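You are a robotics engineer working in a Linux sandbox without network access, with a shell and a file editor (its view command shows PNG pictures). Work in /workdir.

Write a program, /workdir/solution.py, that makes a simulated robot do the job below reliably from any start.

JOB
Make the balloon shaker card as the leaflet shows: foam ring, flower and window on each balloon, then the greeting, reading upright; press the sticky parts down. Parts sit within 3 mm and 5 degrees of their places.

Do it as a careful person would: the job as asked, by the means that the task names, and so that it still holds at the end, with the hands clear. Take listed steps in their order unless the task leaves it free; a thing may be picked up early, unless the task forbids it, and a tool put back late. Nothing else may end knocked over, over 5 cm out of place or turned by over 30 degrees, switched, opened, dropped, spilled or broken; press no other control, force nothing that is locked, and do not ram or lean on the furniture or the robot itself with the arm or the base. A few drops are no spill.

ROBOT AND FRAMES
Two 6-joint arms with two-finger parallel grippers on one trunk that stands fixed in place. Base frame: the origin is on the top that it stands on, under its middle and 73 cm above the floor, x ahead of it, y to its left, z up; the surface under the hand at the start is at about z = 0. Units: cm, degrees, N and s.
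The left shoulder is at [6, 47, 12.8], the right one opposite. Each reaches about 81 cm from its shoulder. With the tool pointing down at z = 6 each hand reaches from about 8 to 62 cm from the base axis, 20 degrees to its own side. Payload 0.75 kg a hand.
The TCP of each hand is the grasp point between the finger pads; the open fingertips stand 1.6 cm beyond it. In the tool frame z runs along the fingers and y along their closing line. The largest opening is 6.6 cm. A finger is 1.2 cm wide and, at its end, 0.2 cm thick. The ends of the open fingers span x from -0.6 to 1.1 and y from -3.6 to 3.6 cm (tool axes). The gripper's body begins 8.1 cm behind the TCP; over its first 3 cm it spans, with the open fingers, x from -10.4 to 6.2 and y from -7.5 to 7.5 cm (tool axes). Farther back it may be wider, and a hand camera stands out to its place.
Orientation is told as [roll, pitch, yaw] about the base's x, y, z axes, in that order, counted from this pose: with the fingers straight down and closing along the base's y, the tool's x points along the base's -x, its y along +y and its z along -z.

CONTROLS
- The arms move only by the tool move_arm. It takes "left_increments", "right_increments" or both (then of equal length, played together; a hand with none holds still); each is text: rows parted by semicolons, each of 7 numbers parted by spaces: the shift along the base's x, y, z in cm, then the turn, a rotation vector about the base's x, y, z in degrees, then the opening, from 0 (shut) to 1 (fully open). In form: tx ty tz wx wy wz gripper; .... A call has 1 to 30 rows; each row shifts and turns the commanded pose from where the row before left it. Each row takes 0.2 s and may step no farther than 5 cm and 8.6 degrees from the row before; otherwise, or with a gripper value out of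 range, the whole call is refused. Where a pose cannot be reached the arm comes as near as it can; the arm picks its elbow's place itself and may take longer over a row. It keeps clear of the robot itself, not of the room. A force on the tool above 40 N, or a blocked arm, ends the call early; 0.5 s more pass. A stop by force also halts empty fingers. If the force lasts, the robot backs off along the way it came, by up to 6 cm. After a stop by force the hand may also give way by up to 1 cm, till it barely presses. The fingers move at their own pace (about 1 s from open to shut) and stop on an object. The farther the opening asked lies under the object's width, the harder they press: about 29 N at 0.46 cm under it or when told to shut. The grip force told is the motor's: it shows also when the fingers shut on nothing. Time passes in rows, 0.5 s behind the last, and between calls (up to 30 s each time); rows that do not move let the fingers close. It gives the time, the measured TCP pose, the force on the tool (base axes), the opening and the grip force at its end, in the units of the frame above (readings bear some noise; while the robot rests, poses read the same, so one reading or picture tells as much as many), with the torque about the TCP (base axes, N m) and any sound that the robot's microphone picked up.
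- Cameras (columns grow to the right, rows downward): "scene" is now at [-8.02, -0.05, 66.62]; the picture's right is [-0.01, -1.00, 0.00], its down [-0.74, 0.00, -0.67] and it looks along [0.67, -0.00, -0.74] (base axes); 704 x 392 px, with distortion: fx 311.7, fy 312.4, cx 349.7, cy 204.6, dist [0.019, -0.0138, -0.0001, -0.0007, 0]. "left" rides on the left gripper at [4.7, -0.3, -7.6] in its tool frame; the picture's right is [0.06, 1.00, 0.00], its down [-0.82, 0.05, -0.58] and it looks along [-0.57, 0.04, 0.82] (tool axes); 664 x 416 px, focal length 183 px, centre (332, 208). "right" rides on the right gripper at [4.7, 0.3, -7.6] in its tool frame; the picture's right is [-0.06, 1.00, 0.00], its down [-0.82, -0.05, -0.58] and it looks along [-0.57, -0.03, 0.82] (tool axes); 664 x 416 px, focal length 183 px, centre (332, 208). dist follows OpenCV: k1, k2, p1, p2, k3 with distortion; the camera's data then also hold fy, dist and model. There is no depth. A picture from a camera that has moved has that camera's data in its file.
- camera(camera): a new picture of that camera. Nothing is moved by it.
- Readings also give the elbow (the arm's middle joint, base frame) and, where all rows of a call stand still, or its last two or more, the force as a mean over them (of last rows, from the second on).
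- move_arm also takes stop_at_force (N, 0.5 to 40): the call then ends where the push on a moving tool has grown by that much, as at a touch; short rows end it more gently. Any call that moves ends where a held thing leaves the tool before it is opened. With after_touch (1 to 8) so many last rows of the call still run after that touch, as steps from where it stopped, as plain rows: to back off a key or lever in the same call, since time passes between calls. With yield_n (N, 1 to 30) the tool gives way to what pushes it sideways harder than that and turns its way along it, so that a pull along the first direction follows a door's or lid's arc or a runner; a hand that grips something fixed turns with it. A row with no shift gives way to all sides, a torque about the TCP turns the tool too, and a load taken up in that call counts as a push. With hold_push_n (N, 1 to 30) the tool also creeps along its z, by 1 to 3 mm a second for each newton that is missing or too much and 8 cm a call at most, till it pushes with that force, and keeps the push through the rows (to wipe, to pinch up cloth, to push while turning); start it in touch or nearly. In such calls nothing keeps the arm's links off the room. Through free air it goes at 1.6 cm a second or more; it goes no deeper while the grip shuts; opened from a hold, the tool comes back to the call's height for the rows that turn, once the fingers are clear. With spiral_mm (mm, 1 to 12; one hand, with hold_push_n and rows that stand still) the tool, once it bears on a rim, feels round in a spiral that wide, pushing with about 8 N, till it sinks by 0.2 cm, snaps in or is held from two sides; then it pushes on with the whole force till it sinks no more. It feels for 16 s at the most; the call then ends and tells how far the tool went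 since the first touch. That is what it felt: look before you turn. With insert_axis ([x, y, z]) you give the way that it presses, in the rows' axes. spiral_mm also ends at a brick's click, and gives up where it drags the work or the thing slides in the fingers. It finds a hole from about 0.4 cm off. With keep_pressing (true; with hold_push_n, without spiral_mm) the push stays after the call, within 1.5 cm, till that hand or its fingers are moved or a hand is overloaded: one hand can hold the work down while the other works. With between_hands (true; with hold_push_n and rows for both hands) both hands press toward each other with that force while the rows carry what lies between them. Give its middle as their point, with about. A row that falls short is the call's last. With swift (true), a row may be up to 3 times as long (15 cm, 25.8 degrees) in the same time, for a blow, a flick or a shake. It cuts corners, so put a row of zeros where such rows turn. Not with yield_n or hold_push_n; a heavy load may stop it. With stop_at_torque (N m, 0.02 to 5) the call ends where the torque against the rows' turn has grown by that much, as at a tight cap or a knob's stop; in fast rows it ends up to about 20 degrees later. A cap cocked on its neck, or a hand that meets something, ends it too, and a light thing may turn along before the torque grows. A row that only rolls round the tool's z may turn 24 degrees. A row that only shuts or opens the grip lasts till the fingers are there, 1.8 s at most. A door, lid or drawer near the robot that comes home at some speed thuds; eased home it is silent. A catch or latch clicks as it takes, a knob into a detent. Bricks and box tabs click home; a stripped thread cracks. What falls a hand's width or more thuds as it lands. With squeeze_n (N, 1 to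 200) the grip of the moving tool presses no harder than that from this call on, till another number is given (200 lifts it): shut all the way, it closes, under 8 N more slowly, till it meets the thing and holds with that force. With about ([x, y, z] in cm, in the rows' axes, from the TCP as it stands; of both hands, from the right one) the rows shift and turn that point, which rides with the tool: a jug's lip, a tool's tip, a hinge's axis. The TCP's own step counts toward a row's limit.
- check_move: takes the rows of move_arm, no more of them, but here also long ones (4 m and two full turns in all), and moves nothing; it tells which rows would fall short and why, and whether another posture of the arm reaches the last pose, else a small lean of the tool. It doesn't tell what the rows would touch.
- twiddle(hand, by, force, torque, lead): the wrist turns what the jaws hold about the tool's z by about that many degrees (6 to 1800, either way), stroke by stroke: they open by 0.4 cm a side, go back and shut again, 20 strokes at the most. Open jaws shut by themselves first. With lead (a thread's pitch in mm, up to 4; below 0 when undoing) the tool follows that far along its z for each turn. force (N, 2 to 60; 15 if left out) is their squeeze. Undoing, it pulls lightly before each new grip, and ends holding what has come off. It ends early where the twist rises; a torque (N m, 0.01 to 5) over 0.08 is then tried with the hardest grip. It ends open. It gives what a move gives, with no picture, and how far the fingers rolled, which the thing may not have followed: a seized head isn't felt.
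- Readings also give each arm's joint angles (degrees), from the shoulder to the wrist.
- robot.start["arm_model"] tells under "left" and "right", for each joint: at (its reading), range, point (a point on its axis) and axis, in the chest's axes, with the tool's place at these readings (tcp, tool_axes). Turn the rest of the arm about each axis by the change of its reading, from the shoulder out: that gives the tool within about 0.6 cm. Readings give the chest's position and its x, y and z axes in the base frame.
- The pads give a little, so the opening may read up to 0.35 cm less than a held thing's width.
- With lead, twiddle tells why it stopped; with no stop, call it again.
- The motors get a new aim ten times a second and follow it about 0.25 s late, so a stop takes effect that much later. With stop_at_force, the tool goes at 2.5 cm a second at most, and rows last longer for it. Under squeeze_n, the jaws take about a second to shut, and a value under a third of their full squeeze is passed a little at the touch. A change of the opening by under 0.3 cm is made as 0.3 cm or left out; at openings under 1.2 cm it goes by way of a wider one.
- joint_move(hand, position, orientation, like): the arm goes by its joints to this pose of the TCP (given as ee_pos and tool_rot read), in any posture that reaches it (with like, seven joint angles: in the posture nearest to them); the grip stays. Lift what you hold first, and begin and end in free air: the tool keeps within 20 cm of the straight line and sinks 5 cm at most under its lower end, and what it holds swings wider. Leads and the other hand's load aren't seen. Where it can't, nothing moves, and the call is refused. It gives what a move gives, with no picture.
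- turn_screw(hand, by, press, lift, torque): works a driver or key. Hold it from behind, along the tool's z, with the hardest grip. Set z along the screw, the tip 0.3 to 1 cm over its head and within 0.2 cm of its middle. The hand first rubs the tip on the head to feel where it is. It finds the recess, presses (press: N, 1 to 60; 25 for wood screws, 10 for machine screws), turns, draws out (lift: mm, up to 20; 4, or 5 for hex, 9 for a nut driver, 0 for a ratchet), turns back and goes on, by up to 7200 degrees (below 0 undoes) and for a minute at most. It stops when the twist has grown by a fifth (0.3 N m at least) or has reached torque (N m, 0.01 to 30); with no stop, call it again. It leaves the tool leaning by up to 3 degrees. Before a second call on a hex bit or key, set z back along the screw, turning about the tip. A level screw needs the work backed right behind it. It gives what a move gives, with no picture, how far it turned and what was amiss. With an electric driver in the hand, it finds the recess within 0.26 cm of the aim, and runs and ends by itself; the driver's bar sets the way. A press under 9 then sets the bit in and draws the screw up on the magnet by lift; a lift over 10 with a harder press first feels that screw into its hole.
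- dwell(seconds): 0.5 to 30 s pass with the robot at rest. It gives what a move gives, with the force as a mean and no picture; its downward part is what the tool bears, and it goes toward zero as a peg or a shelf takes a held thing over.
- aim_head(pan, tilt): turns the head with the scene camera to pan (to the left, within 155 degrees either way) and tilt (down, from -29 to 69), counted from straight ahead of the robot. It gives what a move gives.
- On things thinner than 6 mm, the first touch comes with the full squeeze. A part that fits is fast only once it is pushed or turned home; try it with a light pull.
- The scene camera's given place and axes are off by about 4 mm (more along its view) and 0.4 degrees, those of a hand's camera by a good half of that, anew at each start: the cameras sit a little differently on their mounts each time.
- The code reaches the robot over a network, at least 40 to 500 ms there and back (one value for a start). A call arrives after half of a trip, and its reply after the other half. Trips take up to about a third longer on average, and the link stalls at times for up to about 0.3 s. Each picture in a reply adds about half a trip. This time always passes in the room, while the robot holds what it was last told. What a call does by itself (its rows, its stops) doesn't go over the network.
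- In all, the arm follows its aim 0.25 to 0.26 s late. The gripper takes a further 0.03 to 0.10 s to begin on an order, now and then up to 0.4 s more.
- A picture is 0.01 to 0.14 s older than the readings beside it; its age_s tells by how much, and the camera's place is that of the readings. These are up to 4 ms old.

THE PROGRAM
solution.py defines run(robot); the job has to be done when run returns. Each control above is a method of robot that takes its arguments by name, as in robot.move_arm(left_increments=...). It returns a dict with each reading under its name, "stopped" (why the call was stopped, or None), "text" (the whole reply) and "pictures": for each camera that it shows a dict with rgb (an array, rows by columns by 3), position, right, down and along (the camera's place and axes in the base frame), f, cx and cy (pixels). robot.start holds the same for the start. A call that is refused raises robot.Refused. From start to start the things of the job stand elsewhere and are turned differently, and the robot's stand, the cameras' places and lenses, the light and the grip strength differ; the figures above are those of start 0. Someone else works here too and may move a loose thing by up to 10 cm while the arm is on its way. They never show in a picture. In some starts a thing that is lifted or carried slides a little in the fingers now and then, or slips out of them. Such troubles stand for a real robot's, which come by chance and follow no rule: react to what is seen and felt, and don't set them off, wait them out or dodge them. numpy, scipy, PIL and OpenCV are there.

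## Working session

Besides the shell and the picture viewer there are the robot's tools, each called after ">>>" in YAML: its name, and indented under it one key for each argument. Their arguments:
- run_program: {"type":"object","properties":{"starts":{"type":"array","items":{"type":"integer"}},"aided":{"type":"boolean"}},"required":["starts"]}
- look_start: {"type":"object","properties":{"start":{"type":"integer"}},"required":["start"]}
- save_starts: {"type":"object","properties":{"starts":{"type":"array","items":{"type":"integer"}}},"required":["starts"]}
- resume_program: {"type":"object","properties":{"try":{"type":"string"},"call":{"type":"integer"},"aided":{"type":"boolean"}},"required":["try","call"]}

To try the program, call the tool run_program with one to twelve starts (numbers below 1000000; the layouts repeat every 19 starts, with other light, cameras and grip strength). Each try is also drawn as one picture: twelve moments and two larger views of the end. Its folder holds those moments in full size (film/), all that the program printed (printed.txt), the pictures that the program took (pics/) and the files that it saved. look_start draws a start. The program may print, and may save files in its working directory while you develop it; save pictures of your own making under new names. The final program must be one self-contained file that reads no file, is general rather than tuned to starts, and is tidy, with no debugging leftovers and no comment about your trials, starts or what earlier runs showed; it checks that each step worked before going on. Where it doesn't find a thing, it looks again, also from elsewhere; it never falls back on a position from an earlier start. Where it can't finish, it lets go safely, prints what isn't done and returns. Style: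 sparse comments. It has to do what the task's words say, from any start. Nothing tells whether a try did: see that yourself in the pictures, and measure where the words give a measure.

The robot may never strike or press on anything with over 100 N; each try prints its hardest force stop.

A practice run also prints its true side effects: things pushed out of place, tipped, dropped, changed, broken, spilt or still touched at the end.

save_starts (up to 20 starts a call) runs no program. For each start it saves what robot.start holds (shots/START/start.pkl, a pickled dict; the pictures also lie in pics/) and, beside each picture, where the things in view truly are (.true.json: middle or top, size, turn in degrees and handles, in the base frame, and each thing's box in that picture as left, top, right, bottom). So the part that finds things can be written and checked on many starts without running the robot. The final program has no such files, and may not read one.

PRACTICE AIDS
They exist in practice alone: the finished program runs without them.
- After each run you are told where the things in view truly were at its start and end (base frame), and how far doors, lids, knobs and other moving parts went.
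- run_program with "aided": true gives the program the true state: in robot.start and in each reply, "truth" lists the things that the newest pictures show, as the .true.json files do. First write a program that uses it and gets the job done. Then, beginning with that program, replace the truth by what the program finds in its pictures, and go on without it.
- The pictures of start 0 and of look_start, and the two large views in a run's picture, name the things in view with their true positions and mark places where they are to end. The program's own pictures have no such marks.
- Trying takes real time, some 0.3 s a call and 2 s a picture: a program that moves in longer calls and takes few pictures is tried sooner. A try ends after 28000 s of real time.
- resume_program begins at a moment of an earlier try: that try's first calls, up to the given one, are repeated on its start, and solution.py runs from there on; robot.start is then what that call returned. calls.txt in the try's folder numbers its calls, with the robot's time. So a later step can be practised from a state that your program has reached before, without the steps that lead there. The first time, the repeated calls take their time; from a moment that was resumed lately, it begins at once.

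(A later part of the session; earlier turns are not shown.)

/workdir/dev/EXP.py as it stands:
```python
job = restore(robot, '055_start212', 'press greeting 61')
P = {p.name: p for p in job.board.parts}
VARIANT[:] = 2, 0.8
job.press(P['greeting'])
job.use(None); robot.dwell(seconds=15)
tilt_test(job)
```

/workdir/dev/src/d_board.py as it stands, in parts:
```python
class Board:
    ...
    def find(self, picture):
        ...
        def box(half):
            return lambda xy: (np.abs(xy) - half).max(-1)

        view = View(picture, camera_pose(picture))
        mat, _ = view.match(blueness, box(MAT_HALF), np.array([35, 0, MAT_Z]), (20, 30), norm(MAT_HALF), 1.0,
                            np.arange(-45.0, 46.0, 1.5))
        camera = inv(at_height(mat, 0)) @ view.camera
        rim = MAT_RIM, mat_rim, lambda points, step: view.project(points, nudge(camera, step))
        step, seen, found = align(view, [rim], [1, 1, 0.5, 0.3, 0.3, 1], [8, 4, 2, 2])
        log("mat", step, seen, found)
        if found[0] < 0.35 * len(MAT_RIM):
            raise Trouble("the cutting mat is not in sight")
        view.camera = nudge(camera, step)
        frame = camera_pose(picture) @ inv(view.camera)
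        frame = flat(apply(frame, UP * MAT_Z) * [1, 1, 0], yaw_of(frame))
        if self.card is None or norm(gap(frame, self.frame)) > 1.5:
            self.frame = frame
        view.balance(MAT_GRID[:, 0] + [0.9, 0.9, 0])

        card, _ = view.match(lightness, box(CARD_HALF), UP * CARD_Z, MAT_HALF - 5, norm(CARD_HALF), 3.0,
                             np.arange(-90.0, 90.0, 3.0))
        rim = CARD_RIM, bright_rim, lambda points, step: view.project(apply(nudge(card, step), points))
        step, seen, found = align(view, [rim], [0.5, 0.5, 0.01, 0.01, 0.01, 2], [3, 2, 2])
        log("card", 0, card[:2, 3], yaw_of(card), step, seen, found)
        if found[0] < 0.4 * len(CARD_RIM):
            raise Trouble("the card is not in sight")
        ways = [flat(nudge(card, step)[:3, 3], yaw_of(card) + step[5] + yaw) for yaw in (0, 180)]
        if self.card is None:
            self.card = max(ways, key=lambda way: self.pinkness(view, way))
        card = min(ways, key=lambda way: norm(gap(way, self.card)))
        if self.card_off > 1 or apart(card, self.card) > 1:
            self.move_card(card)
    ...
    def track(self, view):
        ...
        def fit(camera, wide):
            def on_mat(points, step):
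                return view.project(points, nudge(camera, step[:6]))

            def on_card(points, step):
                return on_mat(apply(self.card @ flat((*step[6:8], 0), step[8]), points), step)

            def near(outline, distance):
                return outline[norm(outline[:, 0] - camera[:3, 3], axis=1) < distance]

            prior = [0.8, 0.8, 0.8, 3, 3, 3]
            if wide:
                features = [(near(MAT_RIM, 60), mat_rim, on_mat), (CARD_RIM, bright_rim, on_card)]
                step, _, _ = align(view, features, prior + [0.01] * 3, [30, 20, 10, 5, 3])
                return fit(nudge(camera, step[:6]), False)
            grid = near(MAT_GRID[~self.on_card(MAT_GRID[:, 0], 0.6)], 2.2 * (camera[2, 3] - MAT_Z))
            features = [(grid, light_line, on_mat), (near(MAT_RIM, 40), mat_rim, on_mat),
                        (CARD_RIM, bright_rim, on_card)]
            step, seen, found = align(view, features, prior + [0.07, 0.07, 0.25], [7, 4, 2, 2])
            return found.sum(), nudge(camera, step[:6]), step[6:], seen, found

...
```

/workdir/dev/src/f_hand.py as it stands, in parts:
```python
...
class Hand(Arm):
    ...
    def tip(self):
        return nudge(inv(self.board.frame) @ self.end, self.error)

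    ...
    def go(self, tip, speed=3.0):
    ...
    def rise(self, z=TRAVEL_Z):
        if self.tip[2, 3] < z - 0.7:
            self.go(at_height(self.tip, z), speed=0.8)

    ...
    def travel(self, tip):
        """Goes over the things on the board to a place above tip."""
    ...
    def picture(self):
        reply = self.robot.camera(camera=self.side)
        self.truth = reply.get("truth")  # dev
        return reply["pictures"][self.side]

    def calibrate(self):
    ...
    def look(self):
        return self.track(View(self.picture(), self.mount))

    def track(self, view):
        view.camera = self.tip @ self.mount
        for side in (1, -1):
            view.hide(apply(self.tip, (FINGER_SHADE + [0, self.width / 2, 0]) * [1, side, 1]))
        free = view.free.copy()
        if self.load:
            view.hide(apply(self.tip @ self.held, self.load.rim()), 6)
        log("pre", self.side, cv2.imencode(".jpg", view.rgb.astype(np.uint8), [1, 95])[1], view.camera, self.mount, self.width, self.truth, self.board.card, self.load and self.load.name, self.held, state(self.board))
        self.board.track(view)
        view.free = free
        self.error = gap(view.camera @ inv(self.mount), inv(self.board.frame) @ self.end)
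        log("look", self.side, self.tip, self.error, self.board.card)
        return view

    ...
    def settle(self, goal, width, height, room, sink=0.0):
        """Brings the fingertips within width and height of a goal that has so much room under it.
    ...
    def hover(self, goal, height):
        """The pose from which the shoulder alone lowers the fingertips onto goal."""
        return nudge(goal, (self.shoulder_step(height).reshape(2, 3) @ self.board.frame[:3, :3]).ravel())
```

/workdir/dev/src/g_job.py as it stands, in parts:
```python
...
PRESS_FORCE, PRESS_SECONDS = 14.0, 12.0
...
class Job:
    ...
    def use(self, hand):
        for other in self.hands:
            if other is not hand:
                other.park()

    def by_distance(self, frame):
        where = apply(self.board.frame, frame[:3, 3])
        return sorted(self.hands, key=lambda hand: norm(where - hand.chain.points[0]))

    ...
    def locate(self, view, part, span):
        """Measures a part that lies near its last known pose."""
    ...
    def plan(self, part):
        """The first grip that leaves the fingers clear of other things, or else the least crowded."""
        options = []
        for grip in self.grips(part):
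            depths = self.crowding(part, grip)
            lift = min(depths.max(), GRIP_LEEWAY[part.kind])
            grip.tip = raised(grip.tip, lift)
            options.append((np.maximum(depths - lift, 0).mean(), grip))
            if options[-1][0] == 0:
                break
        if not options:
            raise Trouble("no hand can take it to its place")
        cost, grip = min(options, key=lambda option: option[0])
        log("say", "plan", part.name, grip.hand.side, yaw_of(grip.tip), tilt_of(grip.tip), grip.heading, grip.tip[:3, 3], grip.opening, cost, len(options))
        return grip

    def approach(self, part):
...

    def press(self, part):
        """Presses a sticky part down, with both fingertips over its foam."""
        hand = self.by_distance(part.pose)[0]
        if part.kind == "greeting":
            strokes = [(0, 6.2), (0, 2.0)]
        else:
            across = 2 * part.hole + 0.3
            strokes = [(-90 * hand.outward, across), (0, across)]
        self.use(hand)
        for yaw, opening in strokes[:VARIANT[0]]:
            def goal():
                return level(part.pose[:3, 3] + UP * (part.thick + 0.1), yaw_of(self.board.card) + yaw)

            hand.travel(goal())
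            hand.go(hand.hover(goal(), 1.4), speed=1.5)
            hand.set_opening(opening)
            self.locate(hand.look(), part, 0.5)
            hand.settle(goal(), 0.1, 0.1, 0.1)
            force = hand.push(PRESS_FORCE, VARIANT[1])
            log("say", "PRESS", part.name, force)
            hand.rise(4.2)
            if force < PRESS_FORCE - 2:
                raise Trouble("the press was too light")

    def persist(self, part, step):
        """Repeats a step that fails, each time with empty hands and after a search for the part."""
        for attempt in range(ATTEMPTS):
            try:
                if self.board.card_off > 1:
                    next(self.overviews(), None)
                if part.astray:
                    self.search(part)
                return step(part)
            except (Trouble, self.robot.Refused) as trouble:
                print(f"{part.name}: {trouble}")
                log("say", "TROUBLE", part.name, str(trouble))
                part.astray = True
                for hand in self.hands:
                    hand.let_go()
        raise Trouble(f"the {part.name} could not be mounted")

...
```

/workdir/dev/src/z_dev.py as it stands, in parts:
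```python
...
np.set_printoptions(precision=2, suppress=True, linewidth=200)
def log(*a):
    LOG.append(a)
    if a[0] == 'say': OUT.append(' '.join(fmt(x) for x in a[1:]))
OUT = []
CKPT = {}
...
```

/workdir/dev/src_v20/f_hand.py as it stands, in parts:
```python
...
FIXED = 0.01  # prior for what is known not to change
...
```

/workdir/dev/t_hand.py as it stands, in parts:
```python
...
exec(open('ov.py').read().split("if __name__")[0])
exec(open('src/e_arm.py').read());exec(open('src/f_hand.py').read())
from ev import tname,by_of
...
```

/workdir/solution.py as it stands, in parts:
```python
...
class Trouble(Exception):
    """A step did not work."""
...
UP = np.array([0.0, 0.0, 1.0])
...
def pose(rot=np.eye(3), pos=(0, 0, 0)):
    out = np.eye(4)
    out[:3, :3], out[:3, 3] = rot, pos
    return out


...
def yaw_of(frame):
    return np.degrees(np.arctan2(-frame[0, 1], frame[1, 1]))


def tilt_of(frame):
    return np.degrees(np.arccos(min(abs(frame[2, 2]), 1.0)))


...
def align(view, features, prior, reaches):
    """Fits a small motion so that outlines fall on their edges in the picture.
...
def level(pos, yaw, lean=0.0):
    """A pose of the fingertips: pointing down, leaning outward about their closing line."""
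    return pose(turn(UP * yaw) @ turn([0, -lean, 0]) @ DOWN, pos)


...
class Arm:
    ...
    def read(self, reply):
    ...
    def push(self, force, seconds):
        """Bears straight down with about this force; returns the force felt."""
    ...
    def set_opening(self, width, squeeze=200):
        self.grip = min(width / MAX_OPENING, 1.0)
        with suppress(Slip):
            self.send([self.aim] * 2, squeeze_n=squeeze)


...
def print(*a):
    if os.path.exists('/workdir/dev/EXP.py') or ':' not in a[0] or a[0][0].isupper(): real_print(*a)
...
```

```bash
cd /workdir/dev; rm -f EXP.py; cp -r src src_v56
python3 - <<'E'
import re
def sub(f,a,b):
    s=open(f).read(); assert s.count(a)==1,(f,a,s.count(a)); open(f,'w').write(s.replace(a,b))
s=open('src/g_job.py').read()
i=s.index('    def press(self, part):'); j=s.index('    def persist(self')
s=s[:i]+'''    def press(self, part):
        """Presses a sticky part down, with both fingertips over its foam."""
        hand = self.by_distance(part.pose)[0]
        yaw, opening = (0, 6.2) if part.kind == "greeting" else (-90 * hand.outward, 2 * part.hole + 0.3)

        def goal():
            return level(part.pose[:3, 3] + UP * (part.thick + 0.1), yaw_of(self.board.card) + yaw)

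        self.use(hand)
        hand.travel(goal())
        hand.go(hand.hover(goal(), 1.4), speed=1.5)
        hand.set_opening(opening)
        self.locate(hand.look(), part, 0.5)
        hand.settle(goal(), 0.1, 0.1, 0.1)
        force = hand.push(PRESS_FORCE, PRESS_SECONDS)
        log("say", "PRESS", part.name, force)
        hand.rise(4.2)
        if force < PRESS_FORCE - 2:
            raise Trouble("the press was too light")

'''+s[j:]
open('src/g_job.py','w').write(s)
sub('src/g_job.py','''        cost, grip = min(options, key=lambda option: option[0])
        log("say", "plan", part.name, grip.hand.side, yaw_of(grip.tip), tilt_of(grip.tip), grip.heading, grip.tip[:3, 3], grip.opening, cost, len(options))
        return grip
''','''        log("plan", part.name, min(options, key=lambda option: option[0]), len(options))
        return min(options, key=lambda option: option[0])[1]
''')
sub('src/f_hand.py','''        reply = self.robot.camera(camera=self.side)
        self.truth = reply.get("truth")  # dev
        return reply["pictures"][self.side]
''','''        return self.robot.camera(camera=self.side)["pictures"][self.side]
''')
sub('src/f_hand.py','self.truth,','self.robot.last.get("truth"),')
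sub('src/d_board.py','''        step, seen, found = align(view, [rim], [1, 1, 0.5, 0.3, 0.3, 1], [8, 4, 2, 2])
        log("mat", step, seen, found)''','''        step, _, found = align(view, [rim], [1, 1, 0.5, 0.3, 0.3, 1], [8, 4, 2, 2])
        log("mat", step, 0, found)''')
sub('src/d_board.py','''        step, seen, found = align(view, [rim], [0.5, 0.5, 0.01, 0.01, 0.01, 2], [3, 2, 2])
        log("card", 0, card[:2, 3], yaw_of(card), step, seen, found)''','''        step, _, found = align(view, [rim], [0.5, 0.5, FIXED, FIXED, FIXED, 2], [3, 2, 2])
        log("card", 0, card[:2, 3], yaw_of(card), step, 0, found)''')
sub('src/d_board.py','prior + [0.01] * 3','prior + [FIXED] * 3')
sub('src/z_dev.py','''def log(*a):
''','''def log(*a):
    if a[0] == 'plan':
        (cost, grip) = a[2]; a = ("say", "plan", a[1], grip.hand.side, yaw_of(grip.tip), tilt_of(grip.tip), grip.heading, grip.tip[:3, 3], grip.opening, cost, a[3])
''')
E
cat > clean.sh <<'E'
#!/bin/sh
cd /workdir/dev
cat src/[a-g]_*.py | grep -v '^ *log(' > ../solution.py
E
chmod +x clean.sh; ./clean.sh; cd ..; python3 -m py_compile solution.py; python3 -m pyflakes solution.py; awk 'length>120{print FILENAME": "FNR": "length}' solution.py; grep -n 'log\b\|truth\|VARIANT\|dev\b' solution.py; wc solution.py
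```

```text
126:    """Log red/green and log blue/green."""
127:    logs = np.log(rgb + 10)
336:    return np.log((rgb[..., 2] + 10) / (rgb[..., 0] + 10))
340:    return np.log(np.clip(rgb.mean(-1), 100, 220))
 1320  6961 59391 solution.py
python3.13: No module named pyflakes
```

```bash
cd /workdir; cat > dev/lint.py <<'E'
import ast,collections,builtins
src=open('/workdir/solution.py').read(); t=ast.parse(src)
loads=collections.Counter()
for n in ast.walk(t):
    if isinstance(n,ast.Name) and isinstance(n.ctx,ast.Load): loads[n.id]+=1
    if isinstance(n,ast.Attribute) and isinstance(n.ctx,ast.Load): loads[n.attr]+=1
defined=set(dir(builtins))
for n in ast.walk(t):
    if isinstance(n,(ast.FunctionDef,ast.ClassDef)):
        defined.add(n.name)
        if not loads[n.name] and not n.name.startswith('__'): print('unused def',n.name)
    if isinstance(n,ast.arg): defined.add(n.arg)
    if isinstance(n,ast.alias):
        defined.add(n.asname or n.name)
        if not loads[n.asname or n.name]: print('unused import',n.name)
    if isinstance(n,ast.ExceptHandler) and n.name: defined.add(n.name)
    if isinstance(n,ast.Name) and isinstance(n.ctx,ast.Store): defined.add(n.id)
    if isinstance(n,ast.Attribute) and isinstance(n.ctx,ast.Store) and not loads[n.attr]: print('unused attr',n.attr)
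for n in ast.walk(t):
    if isinstance(n,ast.Name) and isinstance(n.ctx,ast.Load) and n.id not in defined: print('undefined',n.id,n.lineno)
for n in t.body:
    if isinstance(n,ast.Assign):
        for x in ast.walk(n):
            if isinstance(x,ast.Name) and isinstance(x.ctx,ast.Store) and not loads[x.id]: print('unused global',x.id)
for f in ast.walk(t):
    if isinstance(f,ast.FunctionDef):
        st={x.id for x in ast.walk(f) if isinstance(x,ast.Name) and isinstance(x.ctx,ast.Store)}|{a.arg for a in f.args.args}
        ld={x.id for x in ast.walk(f) if isinstance(x,ast.Name) and isinstance(x.ctx,ast.Load)}
        u=st-ld-{'_','self'}
        if u: print('unused local',f.name,u)
E
python3 dev/lint.py
```

```text
unused local persist {'attempt'}
```

>>> run_program:
  starts: [1000]

```text
start 1000: the program ran to its end; ended at 1006 s after 408 calls; force stops 0; side effects: none; picture: runs/057_start1000/film.png
truly, at the start (base frame, cm): large sticky foam ring middle [33.5, 15.5, 2.9], turned -90.0 degrees; gold flower charm middle [25.5, 31.0, 2.8], turned -90.0 degrees; pink balloon window middle [33.5, -23.0, 2.7], turned -90.0 degrees; medium sticky foam ring middle [25.5, -14.5, 2.9], turned -90.0 degrees; purple flower charm middle [33.5, -30.0, 2.8], turned -90.0 degrees; teal balloon window middle [33.5, 24.0, 2.7], turned -90.0 degrees; small sticky foam ring middle [25.5, 23.0, 2.9], turned -90.0 degrees; red flower charm middle [33.5, 31.0, 2.8], turned -90.0 degrees; orange balloon window middle [33.5, -14.5, 2.7], turned -90.0 degrees; blue greeting strip middle [25.5, -25.7, 2.8], turned -90.0 degrees; printed balloon card middle [29.2, 0.5, 1.8], turned -90.0 degrees; shaker card board middle [32.0, 0.5, 1.4], turned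 -90.0 degrees; shaker card leaflet middle [59.0, -10.1, 13.3], turned -85.0 degrees
truly, at the end (base frame, cm): large sticky foam ring middle [31.2, 5.8, 2.1], turned -91.0 degrees; gold flower charm middle [31.1, 5.9, 2.0], turned -90.0 degrees; pink balloon window middle [31.2, 5.7, 2.4], turned -89.0 degrees; medium sticky foam ring middle [32.1, -0.3, 2.1], turned -90.0 degrees; purple flower charm middle [32.1, -0.3, 2.0], turned -89.0 degrees; teal balloon window middle [32.1, -0.3, 2.4], turned -91.0 degrees; small sticky foam ring middle [30.7, -5.4, 2.1], turned -90.0 degrees; red flower charm middle [30.7, -5.4, 2.0], turned -90.0 degrees; orange balloon window middle [30.6, -5.4, 2.4], turned -90.0 degrees; blue greeting strip middle [24.8, 0.5, 2.0], turned -90.0 degrees; yellow t-shirt middle [33.5, 51.6, 2.8], its own corners (two of the hem, then the upper outer ends) [[39.8, 49.8, 0.2], [36.9, 58.5, 0.2], [33.9, 61.2, 0.1], [37.9, 43.4, 0.1]], the middle of its top edge [23.5, 53.7, 0.2], 21% lying open; shaker card leaflet middle [59.0, -10.1, 13.3], turned -85.0 degrees
The card is finished.
```

View /workdir/runs/057_start1000/film.png

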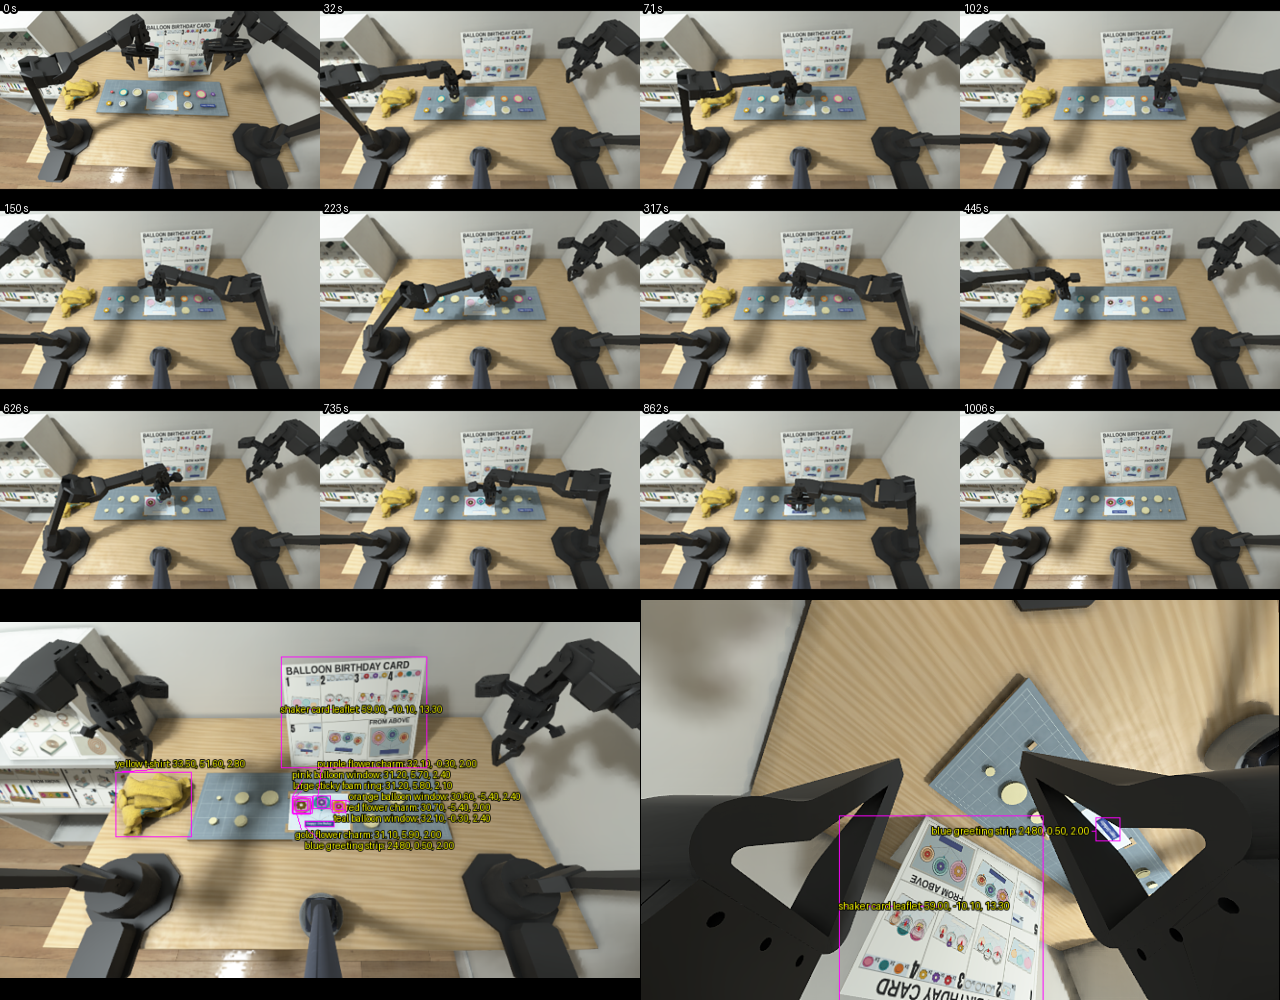

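```bash
cd /workdir; ls runs/057_start1000 runs/057_start1000/film; cat runs/057_start1000/printed.txt
```

```text
runs/057_start1000:
calls.txt
film
film.png
pics
printed.txt
solution.py

runs/057_start1000/film:
00_0s.png
01_32s.png
02_71s.png
03_102s.png
04_150s.png
05_223s.png
06_317s.png
07_445s.png
08_626s.png
09_735s.png
10_862s.png
11_1006s.png
The card is finished.
```

```bash
cd /workdir/dev; sed -i 's/for attempt in range(ATTEMPTS):/for _ in range(ATTEMPTS):/' src/g_job.py; ./clean.sh; python3 lint.py; cp ../solution.py clean_v58.py
```

```text
(no output)
```

>>> run_program:
  starts: [1001,1002,1003,1004,1005,1006,1007,1008,1009,1010,1011,1012]

```text
start 1001: the program ran to its end; ended at 1008 s after 441 calls; force stops 0; side effects: none; picture: runs/058_start1001/film.png
truly, at the start (base frame, cm): large sticky foam ring middle [33.5, 15.5, 2.9], turned -90.0 degrees; gold flower charm middle [25.5, 31.0, 2.8], turned -90.0 degrees; pink balloon window middle [33.5, -23.0, 2.7], turned -90.0 degrees; medium sticky foam ring middle [25.5, -14.5, 2.9], turned -90.0 degrees; purple flower charm middle [33.5, -30.0, 2.8], turned -90.0 degrees; teal balloon window middle [33.5, 24.0, 2.7], turned -90.0 degrees; small sticky foam ring middle [25.5, 23.0, 2.9], turned -90.0 degrees; red flower charm middle [33.5, 31.0, 2.8], turned -90.0 degrees; orange balloon window middle [33.5, -14.5, 2.7], turned -90.0 degrees; blue greeting strip middle [25.5, -25.7, 2.8], turned -90.0 degrees; printed balloon card middle [29.2, 0.5, 1.8], turned -90.0 degrees; shaker card board middle [32.0, 0.5, 1.4], turned -90.0 degrees; shaker card leaflet middle [56.4, 3.8, 13.3], turned -88.0 degrees
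truly, at the end (base frame, cm): large sticky foam ring middle [31.2, 5.8, 2.1], turned -89.0 degrees; gold flower charm middle [31.2, 5.9, 2.0], turned -90.0 degrees; pink balloon window middle [31.2, 5.7, 2.4], turned -89.0 degrees; medium sticky foam ring middle [32.2, -0.3, 2.1], turned -85.0 degrees; purple flower charm middle [32.1, -0.2, 2.0], turned -90.0 degrees; teal balloon window middle [32.1, -0.2, 2.4], turned -91.0 degrees; small sticky foam ring middle [30.7, -5.3, 2.1], turned -90.0 degrees; red flower charm middle [30.7, -5.4, 2.0], turned -90.0 degrees; orange balloon window middle [30.7, -5.3, 2.4], turned -89.0 degrees; blue greeting strip middle [24.8, 0.5, 2.0], turned -90.0 degrees; yellow t-shirt middle [33.5, 51.6, 2.8], its own corners (two of the hem, then the upper outer ends) [[39.8, 49.8, 0.2], [36.9, 58.5, 0.2], [33.9, 61.2, 0.1], [37.9, 43.4, 0.1]], the middle of its top edge [23.5, 53.7, 0.2], 21% lying open
medium ring: it has slipped from the fingers
The card is finished.

start 1002: the program ran to its end; ended at 1007 s after 442 calls; force stops 0; side effects: none; picture: runs/058_start1002/film.png
truly, at the start (base frame, cm): large sticky foam ring middle [33.5, 15.5, 2.9], turned -90.0 degrees; gold flower charm middle [25.5, 31.0, 2.8], turned -90.0 degrees; pink balloon window middle [33.5, -23.0, 2.7], turned -90.0 degrees; medium sticky foam ring middle [25.5, -14.5, 2.9], turned -90.0 degrees; purple flower charm middle [33.5, -30.0, 2.8], turned -90.0 degrees; teal balloon window middle [33.5, 24.0, 2.7], turned -90.0 degrees; small sticky foam ring middle [25.5, 23.0, 2.9], turned -90.0 degrees; red flower charm middle [33.5, 31.0, 2.8], turned -90.0 degrees; orange balloon window middle [33.5, -14.5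, 2.7], turned -90.0 degrees; blue greeting strip middle [25.5, -25.7, 2.8], turned -90.0 degrees; printed balloon card middle [29.2, 0.5, 1.8], turned -90.0 degrees; shaker card board middle [32.0, 0.5, 1.4], turned -90.0 degrees; shaker card leaflet middle [59.6, -2.1, 13.3], turned -89.0 degrees; yellow t-shirt middle [33.5, 51.6, 2.8], its own corners (two of the hem, then the upper outer ends) [[39.8, 49.8, 0.2], [36.9, 58.5, 0.2], [33.9, 61.2, 0.1], [37.9, 43.4, 0.1]], the middle of its top edge [23.5, 53.7, 0.2], 21% lying open
truly, at the end (base frame, cm): large sticky foam ring middle [31.2, 5.8, 2.1], turned -94.0 degrees; gold flower charm middle [31.1, 5.8, 2.0], turned -90.0 degrees; pink balloon window middle [31.2, 5.7, 2.4], turned -90.0 degrees; medium sticky foam ring middle [32.0, -0.2, 2.1], turned -90.0 degrees; purple flower charm middle [31.9, -0.2, 2.0], turned -91.0 degrees; teal balloon window middle [32.1, -0.4, 2.4], turned -91.0 degrees; small sticky foam ring middle [30.7, -5.2, 2.1], turned -91.0 degrees; red flower charm middle [30.7, -5.4, 2.0], turned -91.0 degrees; orange balloon window middle [30.6, -5.3, 2.4], turned -89.0 degrees; blue greeting strip middle [24.8, 0.4, 2.0], turned -90.0 degrees; yellow t-shirt middle [33.5, 51.6, 2.8], its own corners (two of the hem, then the upper outer ends) [[39.8, 49.8, 0.2], [36.9, 58.5, 0.2], [33.9, 61.2, 0.1], [37.9, 43.4, 0.1]], the middle of its top edge [23.5, 53.7, 0.2], 21% lying open
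small ring: it has slipped from the fingers
The card is finished.

start 1003: the program ran to its end; ended at 1066 s after 428 calls; force stops 0; side effects: none; picture: runs/058_start1003/film.png
truly, at the start (base frame, cm): large sticky foam ring middle [33.5, 10.5, 2.9], turned -90.0 degrees; gold flower charm middle [25.5, 26.0, 2.8], turned -90.0 degrees; pink balloon window middle [33.5, -28.0, 2.7], turned -90.0 degrees; medium sticky foam ring middle [25.5, -19.5, 2.9], turned -90.0 degrees; purple flower charm middle [33.5, -35.0, 2.8], turned -90.0 degrees; teal balloon window middle [33.5, 19.0, 2.7], turned -90.0 degrees; small sticky foam ring middle [25.5, 18.0, 2.9], turned -90.0 degrees; red flower charm middle [33.5, 26.0, 2.8], turned -90.0 degrees; orange balloon window middle [33.5, -19.5, 2.7], turned -90.0 degrees; blue greeting strip middle [25.5, -30.7, 2.8], turned -90.0 degrees; printed balloon card middle [29.2, -4.5, 1.8], turned -90.0 degrees; shaker card board middle [32.0, -4.5, 1.4], turned -90.0 degrees; shaker card leaflet middle [59.6, 3.4, 13.3], turned -89.0 degrees; yellow t-shirt middle [33.5, 46.6, 2.8], its own corners (two of the hem, then the upper outer ends) [[39.8, 44.8, 0.2], [36.9, 53.5, 0.2], [33.9, 56.2, 0.1], [37.9, 38.4, 0.1]], the middle of its top edge [23.5, 48.7, 0.2], 21% lying open
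truly, at the end (base frame, cm): large sticky foam ring middle [31.1, 0.8, 2.1], turned -92.0 degrees; gold flower charm middle [31.2, 0.8, 2.0], turned -90.0 degrees; pink balloon window middle [31.1, 0.9, 2.4], turned -89.0 degrees; medium sticky foam ring middle [32.1, -5.3, 2.1], turned -89.0 degrees; purple flower charm middle [32.1, -5.3, 2.0], turned -90.0 degrees; teal balloon window middle [32.1, -5.2, 2.4], turned -91.0 degrees; small sticky foam ring middle [30.7, -10.3, 2.1], turned -93.0 degrees; red flower charm middle [30.7, -10.4, 2.0], turned -90.0 degrees; orange balloon window middle [30.7, -10.3, 2.4], turned -90.0 degrees; blue greeting strip middle [24.7, -4.6, 2.0], turned -91.0 degrees; yellow t-shirt middle [33.5, 46.6, 2.8], its own corners (two of the hem, then the upper outer ends) [[39.8, 44.8, 0.2], [36.9, 53.5, 0.2], [33.9, 56.2, 0.1], [37.9, 38.4, 0.1]], the middle of its top edge [23.5, 48.7, 0.2], 21% lying open; printed balloon card middle [29.2, -4.5, 1.8], turned -90.0 degrees; shaker card board middle [32.0, -4.5, 1.4], turned -90.0 degrees
The card is finished.

start 1004: the program ran to its end; ended at 1012 s after 431 calls; force stops 0; side effects: none; picture: runs/058_start1004/film.png
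truly, at the start (base frame, cm): large sticky foam ring middle [33.5, 15.5, 2.9], turned -90.0 degrees; gold flower charm middle [25.5, 31.0, 2.8], turned -90.0 degrees; pink balloon window middle [33.5, -23.0, 2.7], turned -90.0 degrees; medium sticky foam ring middle [25.5, -14.5, 2.9], turned -90.0 degrees; purple flower charm middle [33.5, -30.0, 2.8], turned -90.0 degrees; teal balloon window middle [33.5, 24.0, 2.7], turned -90.0 degrees; small sticky foam ring middle [25.5, 23.0, 2.9], turned -90.0 degrees; red flower charm middle [33.5, 31.0, 2.8], turned -90.0 degrees; orange balloon window middle [33.5, -14.5, 2.7], turned -90.0 degrees; blue greeting strip middle [25.5, -25.7, 2.8], turned -90.0 degrees; printed balloon card middle [29.2, 0.5, 1.8], turned -90.0 degrees; shaker card board middle [32.0, 0.5, 1.4], turned -90.0 degrees; shaker card leaflet middle [59.2, 2.5, 13.3], turned -92.0 degrees; yellow t-shirt middle [33.5, 51.6, 2.8], its own corners (two of the hem, then the upper outer ends) [[39.8, 49.8, 0.2], [36.9, 58.5, 0.2], [33.9, 61.2, 0.1], [37.9, 43.4, 0.1]], the middle of its top edge [23.5, 53.7, 0.2], 21% lying open
truly, at the end (base frame, cm): large sticky foam ring middle [31.3, 5.7, 2.1], turned -91.0 degrees; gold flower charm middle [31.2, 5.8, 2.0], turned -90.0 degrees; pink balloon window middle [31.2, 5.9, 2.4], turned -89.0 degrees; medium sticky foam ring middle [32.1, -0.3, 2.1], turned -89.0 degrees; purple flower charm middle [32.1, -0.1, 2.0], turned -90.0 degrees; teal balloon window middle [32.1, -0.2, 2.4], turned -90.0 degrees; small sticky foam ring middle [30.9, -5.3, 2.1], turned -89.0 degrees; red flower charm middle [30.8, -5.3, 2.0], turned -90.0 degrees; orange balloon window middle [30.7, -5.3, 2.4],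 turned -89.0 degrees; blue greeting strip middle [24.8, 0.4, 2.0], turned -90.0 degrees; yellow t-shirt middle [33.5, 51.6, 2.8], its own corners (two of the hem, then the upper outer ends) [[39.8, 49.8, 0.2], [36.9, 58.5, 0.2], [33.9, 61.2, 0.1], [37.9, 43.4, 0.1]], the middle of its top edge [23.5, 53.7, 0.2], 21% lying open
The card is finished.

start 1005: the program ran to its end; ended at 892 s after 383 calls; force stops 0; side effects: none; picture: runs/058_start1005/film.png
truly, at the start (base frame, cm): large sticky foam ring middle [33.5, 5.5, 2.9], turned -90.0 degrees; gold flower charm middle [25.5, 21.0, 2.8], turned -90.0 degrees; pink balloon window middle [33.5, -33.0, 2.7], turned -90.0 degrees; medium sticky foam ring middle [25.5, -24.5, 2.9], turned -90.0 degrees; purple flower charm middle [33.5, -40.0, 2.8], turned -90.0 degrees; teal balloon window middle [33.5, 14.0, 2.7], turned -90.0 degrees; small sticky foam ring middle [25.5, 13.0, 2.9], turned -90.0 degrees; red flower charm middle [33.5, 21.0, 2.8], turned -90.0 degrees; orange balloon window middle [33.5, -24.5, 2.7], turned -90.0 degrees; blue greeting strip middle [25.5, -35.7, 2.8], turned -90.0 degrees; yellow t-shirt middle [33.5, 41.6, 2.8], its own corners (two of the hem, then the upper outer ends) [[39.8, 39.8, 0.2], [36.9, 48.5, 0.2], [33.9, 51.2, 0.1], [37.9, 33.4, 0.1]], the middle of its top edge [23.5, 43.7, 0.2], 21% lying open; printed balloon card middle [29.2, -9.5, 1.8], turned -90.0 degrees; shaker card board middle [32.0, -9.5, 1.4], turned -90.0 degrees; die sandwich leaflet middle [60.9, 78.6, 13.3], turned -90.0 degrees; shaker card leaflet middle [57.0, -2.1, 13.3], turned -91.0 degrees
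truly, at the end (base frame, cm): large sticky foam ring middle [31.1, -4.2, 2.1], turned -90.0 degrees; gold flower charm middle [31.2, -4.2, 2.0], turned -90.0 degrees; pink balloon window middle [31.1, -4.3, 2.4], turned -89.0 degrees; medium sticky foam ring middle [32.0, -10.2, 2.1], turned -89.0 degrees; purple flower charm middle [32.1, -10.3, 2.0], turned -90.0 degrees; teal balloon window middle [32.1, -10.2, 2.4], turned -91.0 degrees; small sticky foam ring middle [30.7, -15.4, 2.1], turned -90.0 degrees; red flower charm middle [30.7, -15.4, 2.0], turned -90.0 degrees; orange balloon window middle [30.7, -15.3, 2.4], turned -89.0 degrees; blue greeting strip middle [24.8, -9.5, 2.0], turned -90.0 degrees; yellow t-shirt middle [33.5, 41.6, 2.8], its own corners (two of the hem, then the upper outer ends) [[39.8, 39.8, 0.2], [36.9, 48.5, 0.2], [33.9, 51.2, 0.1], [37.9, 33.4, 0.1]], the middle of its top edge [23.5, 43.7, 0.2], 21% lying open; printed balloon card middle [29.2, -9.5, 1.8], turned -90.0 degrees; shaker card board middle [32.0, -9.5, 1.4], turned -90.0 degrees
The card is finished.

start 1006: the program ran to its end; ended at 923 s after 387 calls; force stops 0; side effects: none; picture: runs/058_start1006/film.png
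truly, at the start (base frame, cm): large sticky foam ring middle [33.5, 5.5, 2.9], turned -90.0 degrees; gold flower charm middle [25.5, 21.0, 2.8], turned -90.0 degrees; pink balloon window middle [33.5, -33.0, 2.7], turned -90.0 degrees; medium sticky foam ring middle [25.5, -24.5, 2.9], turned -90.0 degrees; purple flower charm middle [33.5, -40.0, 2.8], turned -90.0 degrees; teal balloon window middle [33.5, 14.0, 2.7], turned -90.0 degrees; small sticky foam ring middle [25.5, 13.0, 2.9], turned -90.0 degrees; red flower charm middle [33.5, 21.0, 2.8], turned -90.0 degrees; orange balloon window middle [33.5, -24.5, 2.7], turned -90.0 degrees; blue greeting strip middle [25.5, -35.7, 2.8], turned -90.0 degrees; yellow t-shirt middle [33.5, 41.6, 2.8], its own corners (two of the hem, then the upper outer ends) [[39.8, 39.8, 0.2], [36.9, 48.5, 0.2], [33.9, 51.2, 0.1], [37.9, 33.4, 0.1]], the middle of its top edge [23.5, 43.7, 0.2], 21% lying open; printed balloon card middle [29.2, -9.5, 1.8], turned -90.0 degrees; shaker card board middle [32.0, -9.5, 1.4], turned -90.0 degrees; die sandwich leaflet middle [60.9, 78.6, 13.3], turned -90.0 degrees; shaker card leaflet middle [58.8, -10.3, 13.3], turned -85.0 degrees
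truly, at the end (base frame, cm): large sticky foam ring middle [31.2, -4.3, 2.1], turned -90.0 degrees; gold flower charm middle [31.1, -4.3, 2.0], turned -90.0 degrees; pink balloon window middle [31.2, -4.2, 2.4], turned -89.0 degrees; medium sticky foam ring middle [32.1, -10.3, 2.1], turned -90.0 degrees; purple flower charm middle [32.2, -10.3, 2.0], turned -89.0 degrees; teal balloon window middle [32.1, -10.3, 2.4], turned -91.0 degrees; small sticky foam ring middle [30.6, -15.4, 2.1], turned -90.0 degrees; red flower charm middle [30.7, -15.5, 2.0], turned -90.0 degrees; orange balloon window middle [30.6, -15.4, 2.4], turned -89.0 degrees; blue greeting strip middle [24.8, -9.5, 2.0], turned -90.0 degrees; yellow t-shirt middle [33.5, 41.6, 2.8], its own corners (two of the hem, then the upper outer ends) [[39.8, 39.8, 0.2], [36.9, 48.5, 0.2], [33.9, 51.2, 0.1], [37.9, 33.4, 0.1]], the middle of its top edge [23.5, 43.7, 0.2], 21% lying open; printed balloon card middle [29.2, -9.5, 1.8], turned -90.0 degrees; shaker card board middle [32.0, -9.5, 1.4], turned -90.0 degrees; shaker card leaflet middle [58.8, -10.3, 13.3], turned -85.0 degrees
The card is finished.

start 1007: the program ran to its end; ended at 1039 s after 408 calls; force stops 0; side effects: none; picture: runs/058_start1007/film.png
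truly, at the start (base frame, cm): large sticky foam ring middle [33.5, 15.5, 2.9], turned -90.0 degrees; gold flower charm middle [25.5, 31.0, 2.8], turned -90.0 degrees; pink balloon window middle [33.5, -23.0, 2.7], turned -90.0 degrees; medium sticky foam ring middle [25.5, -14.5, 2.9], turned -90.0 degrees; purple flower charm middle [33.5, -30.0, 2.8], turned -90.0 degrees; teal balloon window middle [33.5, 24.0, 2.7], turned -90.0 degrees; small sticky foam ring middle [25.5, 23.0, 2.9], turned -90.0 degrees; red flower charm middle [33.5, 31.0, 2.8], turned -90.0 degrees; orange balloon window middle [33.5, -14.5, 2.7], turned -90.0 degrees; blue greeting strip middle [25.5, -25.7, 2.8], turned -90.0 degrees; printed balloon card middle [29.2, 0.5, 1.8], turned -90.0 degrees; shaker card board middle [32.0, 0.5, 1.4], turned -90.0 degrees; shaker card leaflet middle [59.2, -0.8, 13.3], turned -82.0 degrees
truly, at the end (base frame, cm): large sticky foam ring middle [31.2, 5.9, 2.1], turned -91.0 degrees; gold flower charm middle [31.2, 5.8, 2.0], turned -90.0 degrees; pink balloon window middle [31.2, 5.8, 2.4], turned -89.0 degrees; medium sticky foam ring middle [32.1, -0.2, 2.1], turned -89.0 degrees; purple flower charm middle [32.2, -0.2, 2.0], turned -89.0 degrees; teal balloon window middle [32.1, -0.2, 2.4], turned -90.0 degrees; small sticky foam ring middle [30.7, -5.4, 2.1], turned -90.0 degrees; red flower charm middle [30.6, -5.4, 2.0], turned -90.0 degrees; orange balloon window middle [30.7, -5.3, 2.4], turned -89.0 degrees; blue greeting strip middle [24.8, 0.6, 2.0], turned -90.0 degrees; yellow t-shirt middle [33.5, 51.6, 2.8], its own corners (two of the hem, then the upper outer ends) [[39.8, 49.8, 0.2], [36.9, 58.5, 0.2], [33.9, 61.2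, 0.1], [37.9, 43.4, 0.1]], the middle of its top edge [23.5, 53.7, 0.2], 21% lying open
medium ring: it has slipped from the fingers
The card is finished.

start 1008: the program ran to its end; ended at 514 s after 254 calls; force stops 0; side effects: none; picture: runs/058_start1008/film.png
truly, at the start (base frame, cm): large sticky foam ring middle [33.5, 15.5, 2.9], turned -90.0 degrees; gold flower charm middle [25.5, 31.0, 2.8], turned -90.0 degrees; pink balloon window middle [33.5, -23.0, 2.7], turned -90.0 degrees; medium sticky foam ring middle [25.5, -14.5, 2.9], turned -90.0 degrees; purple flower charm middle [33.5, -30.0, 2.8], turned -90.0 degrees; teal balloon window middle [33.5, 24.0, 2.7], turned -90.0 degrees; small sticky foam ring middle [25.5, 23.0, 2.9], turned -90.0 degrees; red flower charm middle [33.5, 31.0, 2.8], turned -90.0 degrees; orange balloon window middle [33.5, -14.5, 2.7], turned -90.0 degrees; blue greeting strip middle [25.5, -25.7, 2.8], turned -90.0 degrees; printed balloon card middle [29.2, 0.5, 1.8], turned -90.0 degrees; shaker card board middle [32.0, 0.5, 1.4], turned -90.0 degrees; shaker card leaflet middle [58.3, -4.8, 13.3], turned -83.0 degrees
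truly, at the end (base frame, cm): large sticky foam ring middle [31.2, 5.9, 2.1], turned -90.0 degrees; gold flower charm middle [25.5, 31.0, 2.8], turned -90.0 degrees; pink balloon window middle [33.5, -23.0, 2.7], turned -90.0 degrees; medium sticky foam ring middle [32.0, -0.2, 2.3], turned -87.0 degrees; purple flower charm middle [33.5, -30.0, 2.8], turned -90.0 degrees; teal balloon window middle [33.5, 24.0, 2.7], turned -90.0 degrees; small sticky foam ring middle [25.5, 23.0, 2.9], turned -90.0 degrees; red flower charm middle [33.5, 31.0, 2.8], turned -90.0 degrees; orange balloon window middle [33.5, -14.5, 2.7], turned -90.0 degrees; blue greeting strip middle [25.5, -25.7, 2.8], turned -90.0 degrees; yellow t-shirt middle [33.5, 51.6, 2.8], its own corners (two of the hem, then the upper outer ends) [[39.8, 49.8, 0.2], [36.9, 58.5, 0.2], [33.9, 61.2, 0.1], [37.9, 43.4, 0.1]], the middle of its top edge [23.5, 53.7, 0.2], 21% lying open
medium ring: it has slipped from the fingers
medium ring: it has slipped from the fingers
medium ring: the card comes up with it
medium ring: the card comes up with it
medium ring: the card comes up with it
medium ring: it is not where it was expected
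medium ring: it is not where it was expected
Stopped: the medium ring could not be mounted
Not in place: large ring, medium ring, small ring, gold flower, purple flower, red flower, pink window, teal window, orange window, greeting

start 1009: the program ran to its end; ended at 1083 s after 423 calls; force stops 0; side effects: none; picture: runs/058_start1009/film.png
truly, at the start (base frame, cm): large sticky foam ring middle [33.5, 15.5, 2.9], turned -90.0 degrees; gold flower charm middle [25.5, 31.0, 2.8], turned -90.0 degrees; pink balloon window middle [33.5, -23.0, 2.7], turned -90.0 degrees; medium sticky foam ring middle [25.5, -14.5, 2.9], turned -90.0 degrees; purple flower charm middle [33.5, -30.0, 2.8], turned -90.0 degrees; teal balloon window middle [33.5, 24.0, 2.7], turned -90.0 degrees; small sticky foam ring middle [25.5, 23.0, 2.9], turned -90.0 degrees; red flower charm middle [33.5, 31.0, 2.8], turned -90.0 degrees; orange balloon window middle [33.5, -14.5, 2.7], turned -90.0 degrees; blue greeting strip middle [25.5, -25.7, 2.8], turned -90.0 degrees; printed balloon card middle [29.2, 0.5, 1.8], turned -90.0 degrees; shaker card board middle [32.0, 0.5, 1.4], turned -90.0 degrees; shaker card leaflet middle [59.0, 8.0, 13.3], turned -82.0 degrees
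truly, at the end (base frame, cm): large sticky foam ring middle [31.2, 5.8, 2.1], turned -91.0 degrees; gold flower charm middle [31.2, 5.9, 2.0], turned -90.0 degrees; pink balloon window middle [31.2, 5.8, 2.4], turned -89.0 degrees; medium sticky foam ring middle [32.1, -0.3, 2.1], turned -90.0 degrees; purple flower charm middle [32.1, -0.2, 2.0], turned -90.0 degrees; teal balloon window middle [32.1, -0.2, 2.4], turned -91.0 degrees; small sticky foam ring middle [30.7, -5.3, 2.1], turned -91.0 degrees; red flower charm middle [30.7, -5.3, 2.0], turned -90.0 degrees; orange balloon window middle [30.7, -5.3, 2.4], turned -89.0 degrees; blue greeting strip middle [24.8, 0.4, 2.0], turned -90.0 degrees; yellow t-shirt middle [33.5, 51.6, 2.8], its own corners (two of the hem, then the upper outer ends) [[39.8, 49.8, 0.2], [36.9, 58.5, 0.2], [33.9, 61.2, 0.1], [37.9, 43.4, 0.1]], the middle of its top edge [23.5, 53.7, 0.2], 21% lying open
The card is finished.

start 1010: the program ran to its end; ended at 883 s after 391 calls; force stops 0; side effects: none; picture: runs/058_start1010/film.png
truly, at the start (base frame, cm): large sticky foam ring middle [33.5, 5.5, 2.9], turned -90.0 degrees; gold flower charm middle [25.5, 21.0, 2.8], turned -90.0 degrees; pink balloon window middle [33.5, -33.0, 2.7], turned -90.0 degrees; medium sticky foam ring middle [25.5, -24.5, 2.9], turned -90.0 degrees; purple flower charm middle [33.5, -40.0, 2.8], turned -90.0 degrees; teal balloon window middle [33.5, 14.0, 2.7], turned -90.0 degrees; small sticky foam ring middle [25.5, 13.0, 2.9], turned -90.0 degrees; red flower charm middle [33.5, 21.0, 2.8], turned -90.0 degrees; orange balloon window middle [33.5, -24.5, 2.7], turned -90.0 degrees; blue greeting strip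 middle [25.5, -35.7, 2.8], turned -90.0 degrees; yellow t-shirt middle [33.5, 41.6, 2.8], its own corners (two of the hem, then the upper outer ends) [[39.8, 39.8, 0.2], [36.9, 48.5, 0.2], [33.9, 51.2, 0.1], [37.9, 33.4, 0.1]], the middle of its top edge [23.5, 43.7, 0.2], 21% lying open; printed balloon card middle [29.2, -9.5, 1.8], turned -90.0 degrees; shaker card board middle [32.0, -9.5, 1.4], turned -90.0 degrees; die sandwich leaflet middle [60.9, 78.6, 13.3], turned -90.0 degrees
truly, at the end (base frame, cm): large sticky foam ring middle [31.2, -4.2, 2.1], turned -91.0 degrees; gold flower charm middle [31.1, -4.1, 2.0], turned -90.0 degrees; pink balloon window middle [31.2, -4.2, 2.4], turned -89.0 degrees; medium sticky foam ring middle [32.2, -10.2, 2.1], turned -89.0 degrees; purple flower charm middle [32.1, -10.3, 2.0], turned -90.0 degrees; teal balloon window middle [32.1, -10.2, 2.4], turned -90.0 degrees; small sticky foam ring middle [30.7, -15.4, 2.1], turned -90.0 degrees; red flower charm middle [30.8, -15.2, 2.0], turned -91.0 degrees; orange balloon window middle [30.7, -15.4, 2.4], turned -89.0 degrees; blue greeting strip middle [24.8, -9.6, 2.0], turned -90.0 degrees; yellow t-shirt middle [33.5, 41.6, 2.8], its own corners (two of the hem, then the upper outer ends) [[39.8, 39.8, 0.2], [36.9, 48.5, 0.2], [33.9, 51.2, 0.1], [37.9, 33.4, 0.1]], the middle of its top edge [23.5, 43.7, 0.2], 21% lying open; printed balloon card middle [29.2, -9.5, 1.8], turned -90.0 degrees; shaker card board middle [32.0, -9.5, 1.4], turned -90.0 degrees
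The card is finished.

start 1011: the program ran to its end; ended at 980 s after 429 calls; force stops 0; side effects: none; picture: runs/058_start1011/film.png
truly, at the start (base frame, cm): large sticky foam ring middle [33.5, 10.5, 2.9], turned -90.0 degrees; gold flower charm middle [25.5, 26.0, 2.8], turned -90.0 degrees; pink balloon window middle [33.5, -28.0, 2.7], turned -90.0 degrees; medium sticky foam ring middle [25.5, -19.5, 2.9], turned -90.0 degrees; purple flower charm middle [33.5, -35.0, 2.8], turned -90.0 degrees; teal balloon window middle [33.5, 19.0, 2.7], turned -90.0 degrees; small sticky foam ring middle [25.5, 18.0, 2.9], turned -90.0 degrees; red flower charm middle [33.5, 26.0, 2.8], turned -90.0 degrees; orange balloon window middle [33.5, -19.5, 2.7], turned -90.0 degrees; blue greeting strip middle [25.5, -30.7, 2.8], turned -90.0 degrees; printed balloon card middle [29.2, -4.5, 1.8], turned -90.0 degrees; shaker card board middle [32.0, -4.5, 1.4], turned -90.0 degrees; shaker card leaflet middle [57.6, -2.0, 13.3], turned -94.0 degrees
truly, at the end (base frame, cm): large sticky foam ring middle [31.2, 0.8, 2.1], turned -92.0 degrees; gold flower charm middle [31.2, 0.7, 2.0], turned -90.0 degrees; pink balloon window middle [31.1, 0.8, 2.4], turned -89.0 degrees; medium sticky foam ring middle [32.1, -5.3, 2.1], turned -90.0 degrees; purple flower charm middle [32.1, -5.3, 2.0], turned -90.0 degrees; teal balloon window middle [32.1, -5.2, 2.4], turned -91.0 degrees; small sticky foam ring middle [30.7, -10.4, 2.1], turned -90.0 degrees; red flower charm middle [30.7, -10.4, 2.0], turned -90.0 degrees; orange balloon window middle [30.7, -10.4, 2.4], turned -90.0 degrees; blue greeting strip middle [24.7, -4.6, 2.0],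 turned -90.0 degrees; yellow t-shirt middle [33.5, 46.6, 2.8], its own corners (two of the hem, then the upper outer ends) [[39.8, 44.8, 0.2], [36.9, 53.5, 0.2], [33.9, 56.2, 0.1], [37.9, 38.4, 0.1]], the middle of its top edge [23.5, 48.7, 0.2], 21% lying open; printed balloon card middle [29.2, -4.5, 1.8], turned -90.0 degrees; shaker card board middle [32.0, -4.5, 1.4], turned -90.0 degrees
The card is finished.

start 1012: the program ran to its end; ended at 982 s after 425 calls; force stops 0; side effects: none; picture: runs/058_start1012/film.png
truly, at the start (base frame, cm): large sticky foam ring middle [33.5, 10.5, 2.9], turned -90.0 degrees; gold flower charm middle [25.5, 26.0, 2.8], turned -90.0 degrees; pink balloon window middle [33.5, -28.0, 2.7], turned -90.0 degrees; medium sticky foam ring middle [25.5, -19.5, 2.9], turned -90.0 degrees; purple flower charm middle [33.5, -35.0, 2.8], turned -90.0 degrees; teal balloon window middle [33.5, 19.0, 2.7], turned -90.0 degrees; small sticky foam ring middle [25.5, 18.0, 2.9], turned -90.0 degrees; red flower charm middle [33.5, 26.0, 2.8], turned -90.0 degrees; orange balloon window middle [33.5, -19.5, 2.7], turned -90.0 degrees; blue greeting strip middle [25.5, -30.7, 2.8], turned -90.0 degrees; printed balloon card middle [29.2, -4.5, 1.8], turned -90.0 degrees; shaker card board middle [32.0, -4.5, 1.4], turned -90.0 degrees; shaker card leaflet middle [59.9, -2.3, 13.3], turned -94.0 degrees
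truly, at the end (base frame, cm): large sticky foam ring middle [31.2, 0.8, 2.1], turned -91.0 degrees; gold flower charm middle [31.1, 0.9, 2.0], turned -90.0 degrees; pink balloon window middle [31.1, 0.8, 2.4], turned -86.0 degrees; medium sticky foam ring middle [32.2, -5.1, 2.1], turned -90.0 degrees; purple flower charm middle [32.2, -5.2, 2.0], turned -90.0 degrees; teal balloon window middle [32.2, -5.3, 2.4], turned -91.0 degrees; small sticky foam ring middle [30.7, -10.4, 2.1], turned -90.0 degrees; red flower charm middle [30.7, -10.3, 2.0], turned -90.0 degrees; orange balloon window middle [30.7, -10.4, 2.4], turned -89.0 degrees; blue greeting strip middle [24.7, -4.6, 2.0], turned -91.0 degrees; yellow t-shirt middle [33.5, 46.6, 2.8], its own corners (two of the hem, then the upper outer ends) [[39.8, 44.8, 0.2], [36.9, 53.5, 0.2], [33.9, 56.2, 0.1], [37.9, 38.4, 0.1]], the middle of its top edge [23.5, 48.7, 0.2], 21% lying open; printed balloon card middle [29.2, -4.5, 1.8], turned -90.0 degrees; shaker card board middle [32.0, -4.5, 1.4], turned -90.0 degrees
The card is finished.
```

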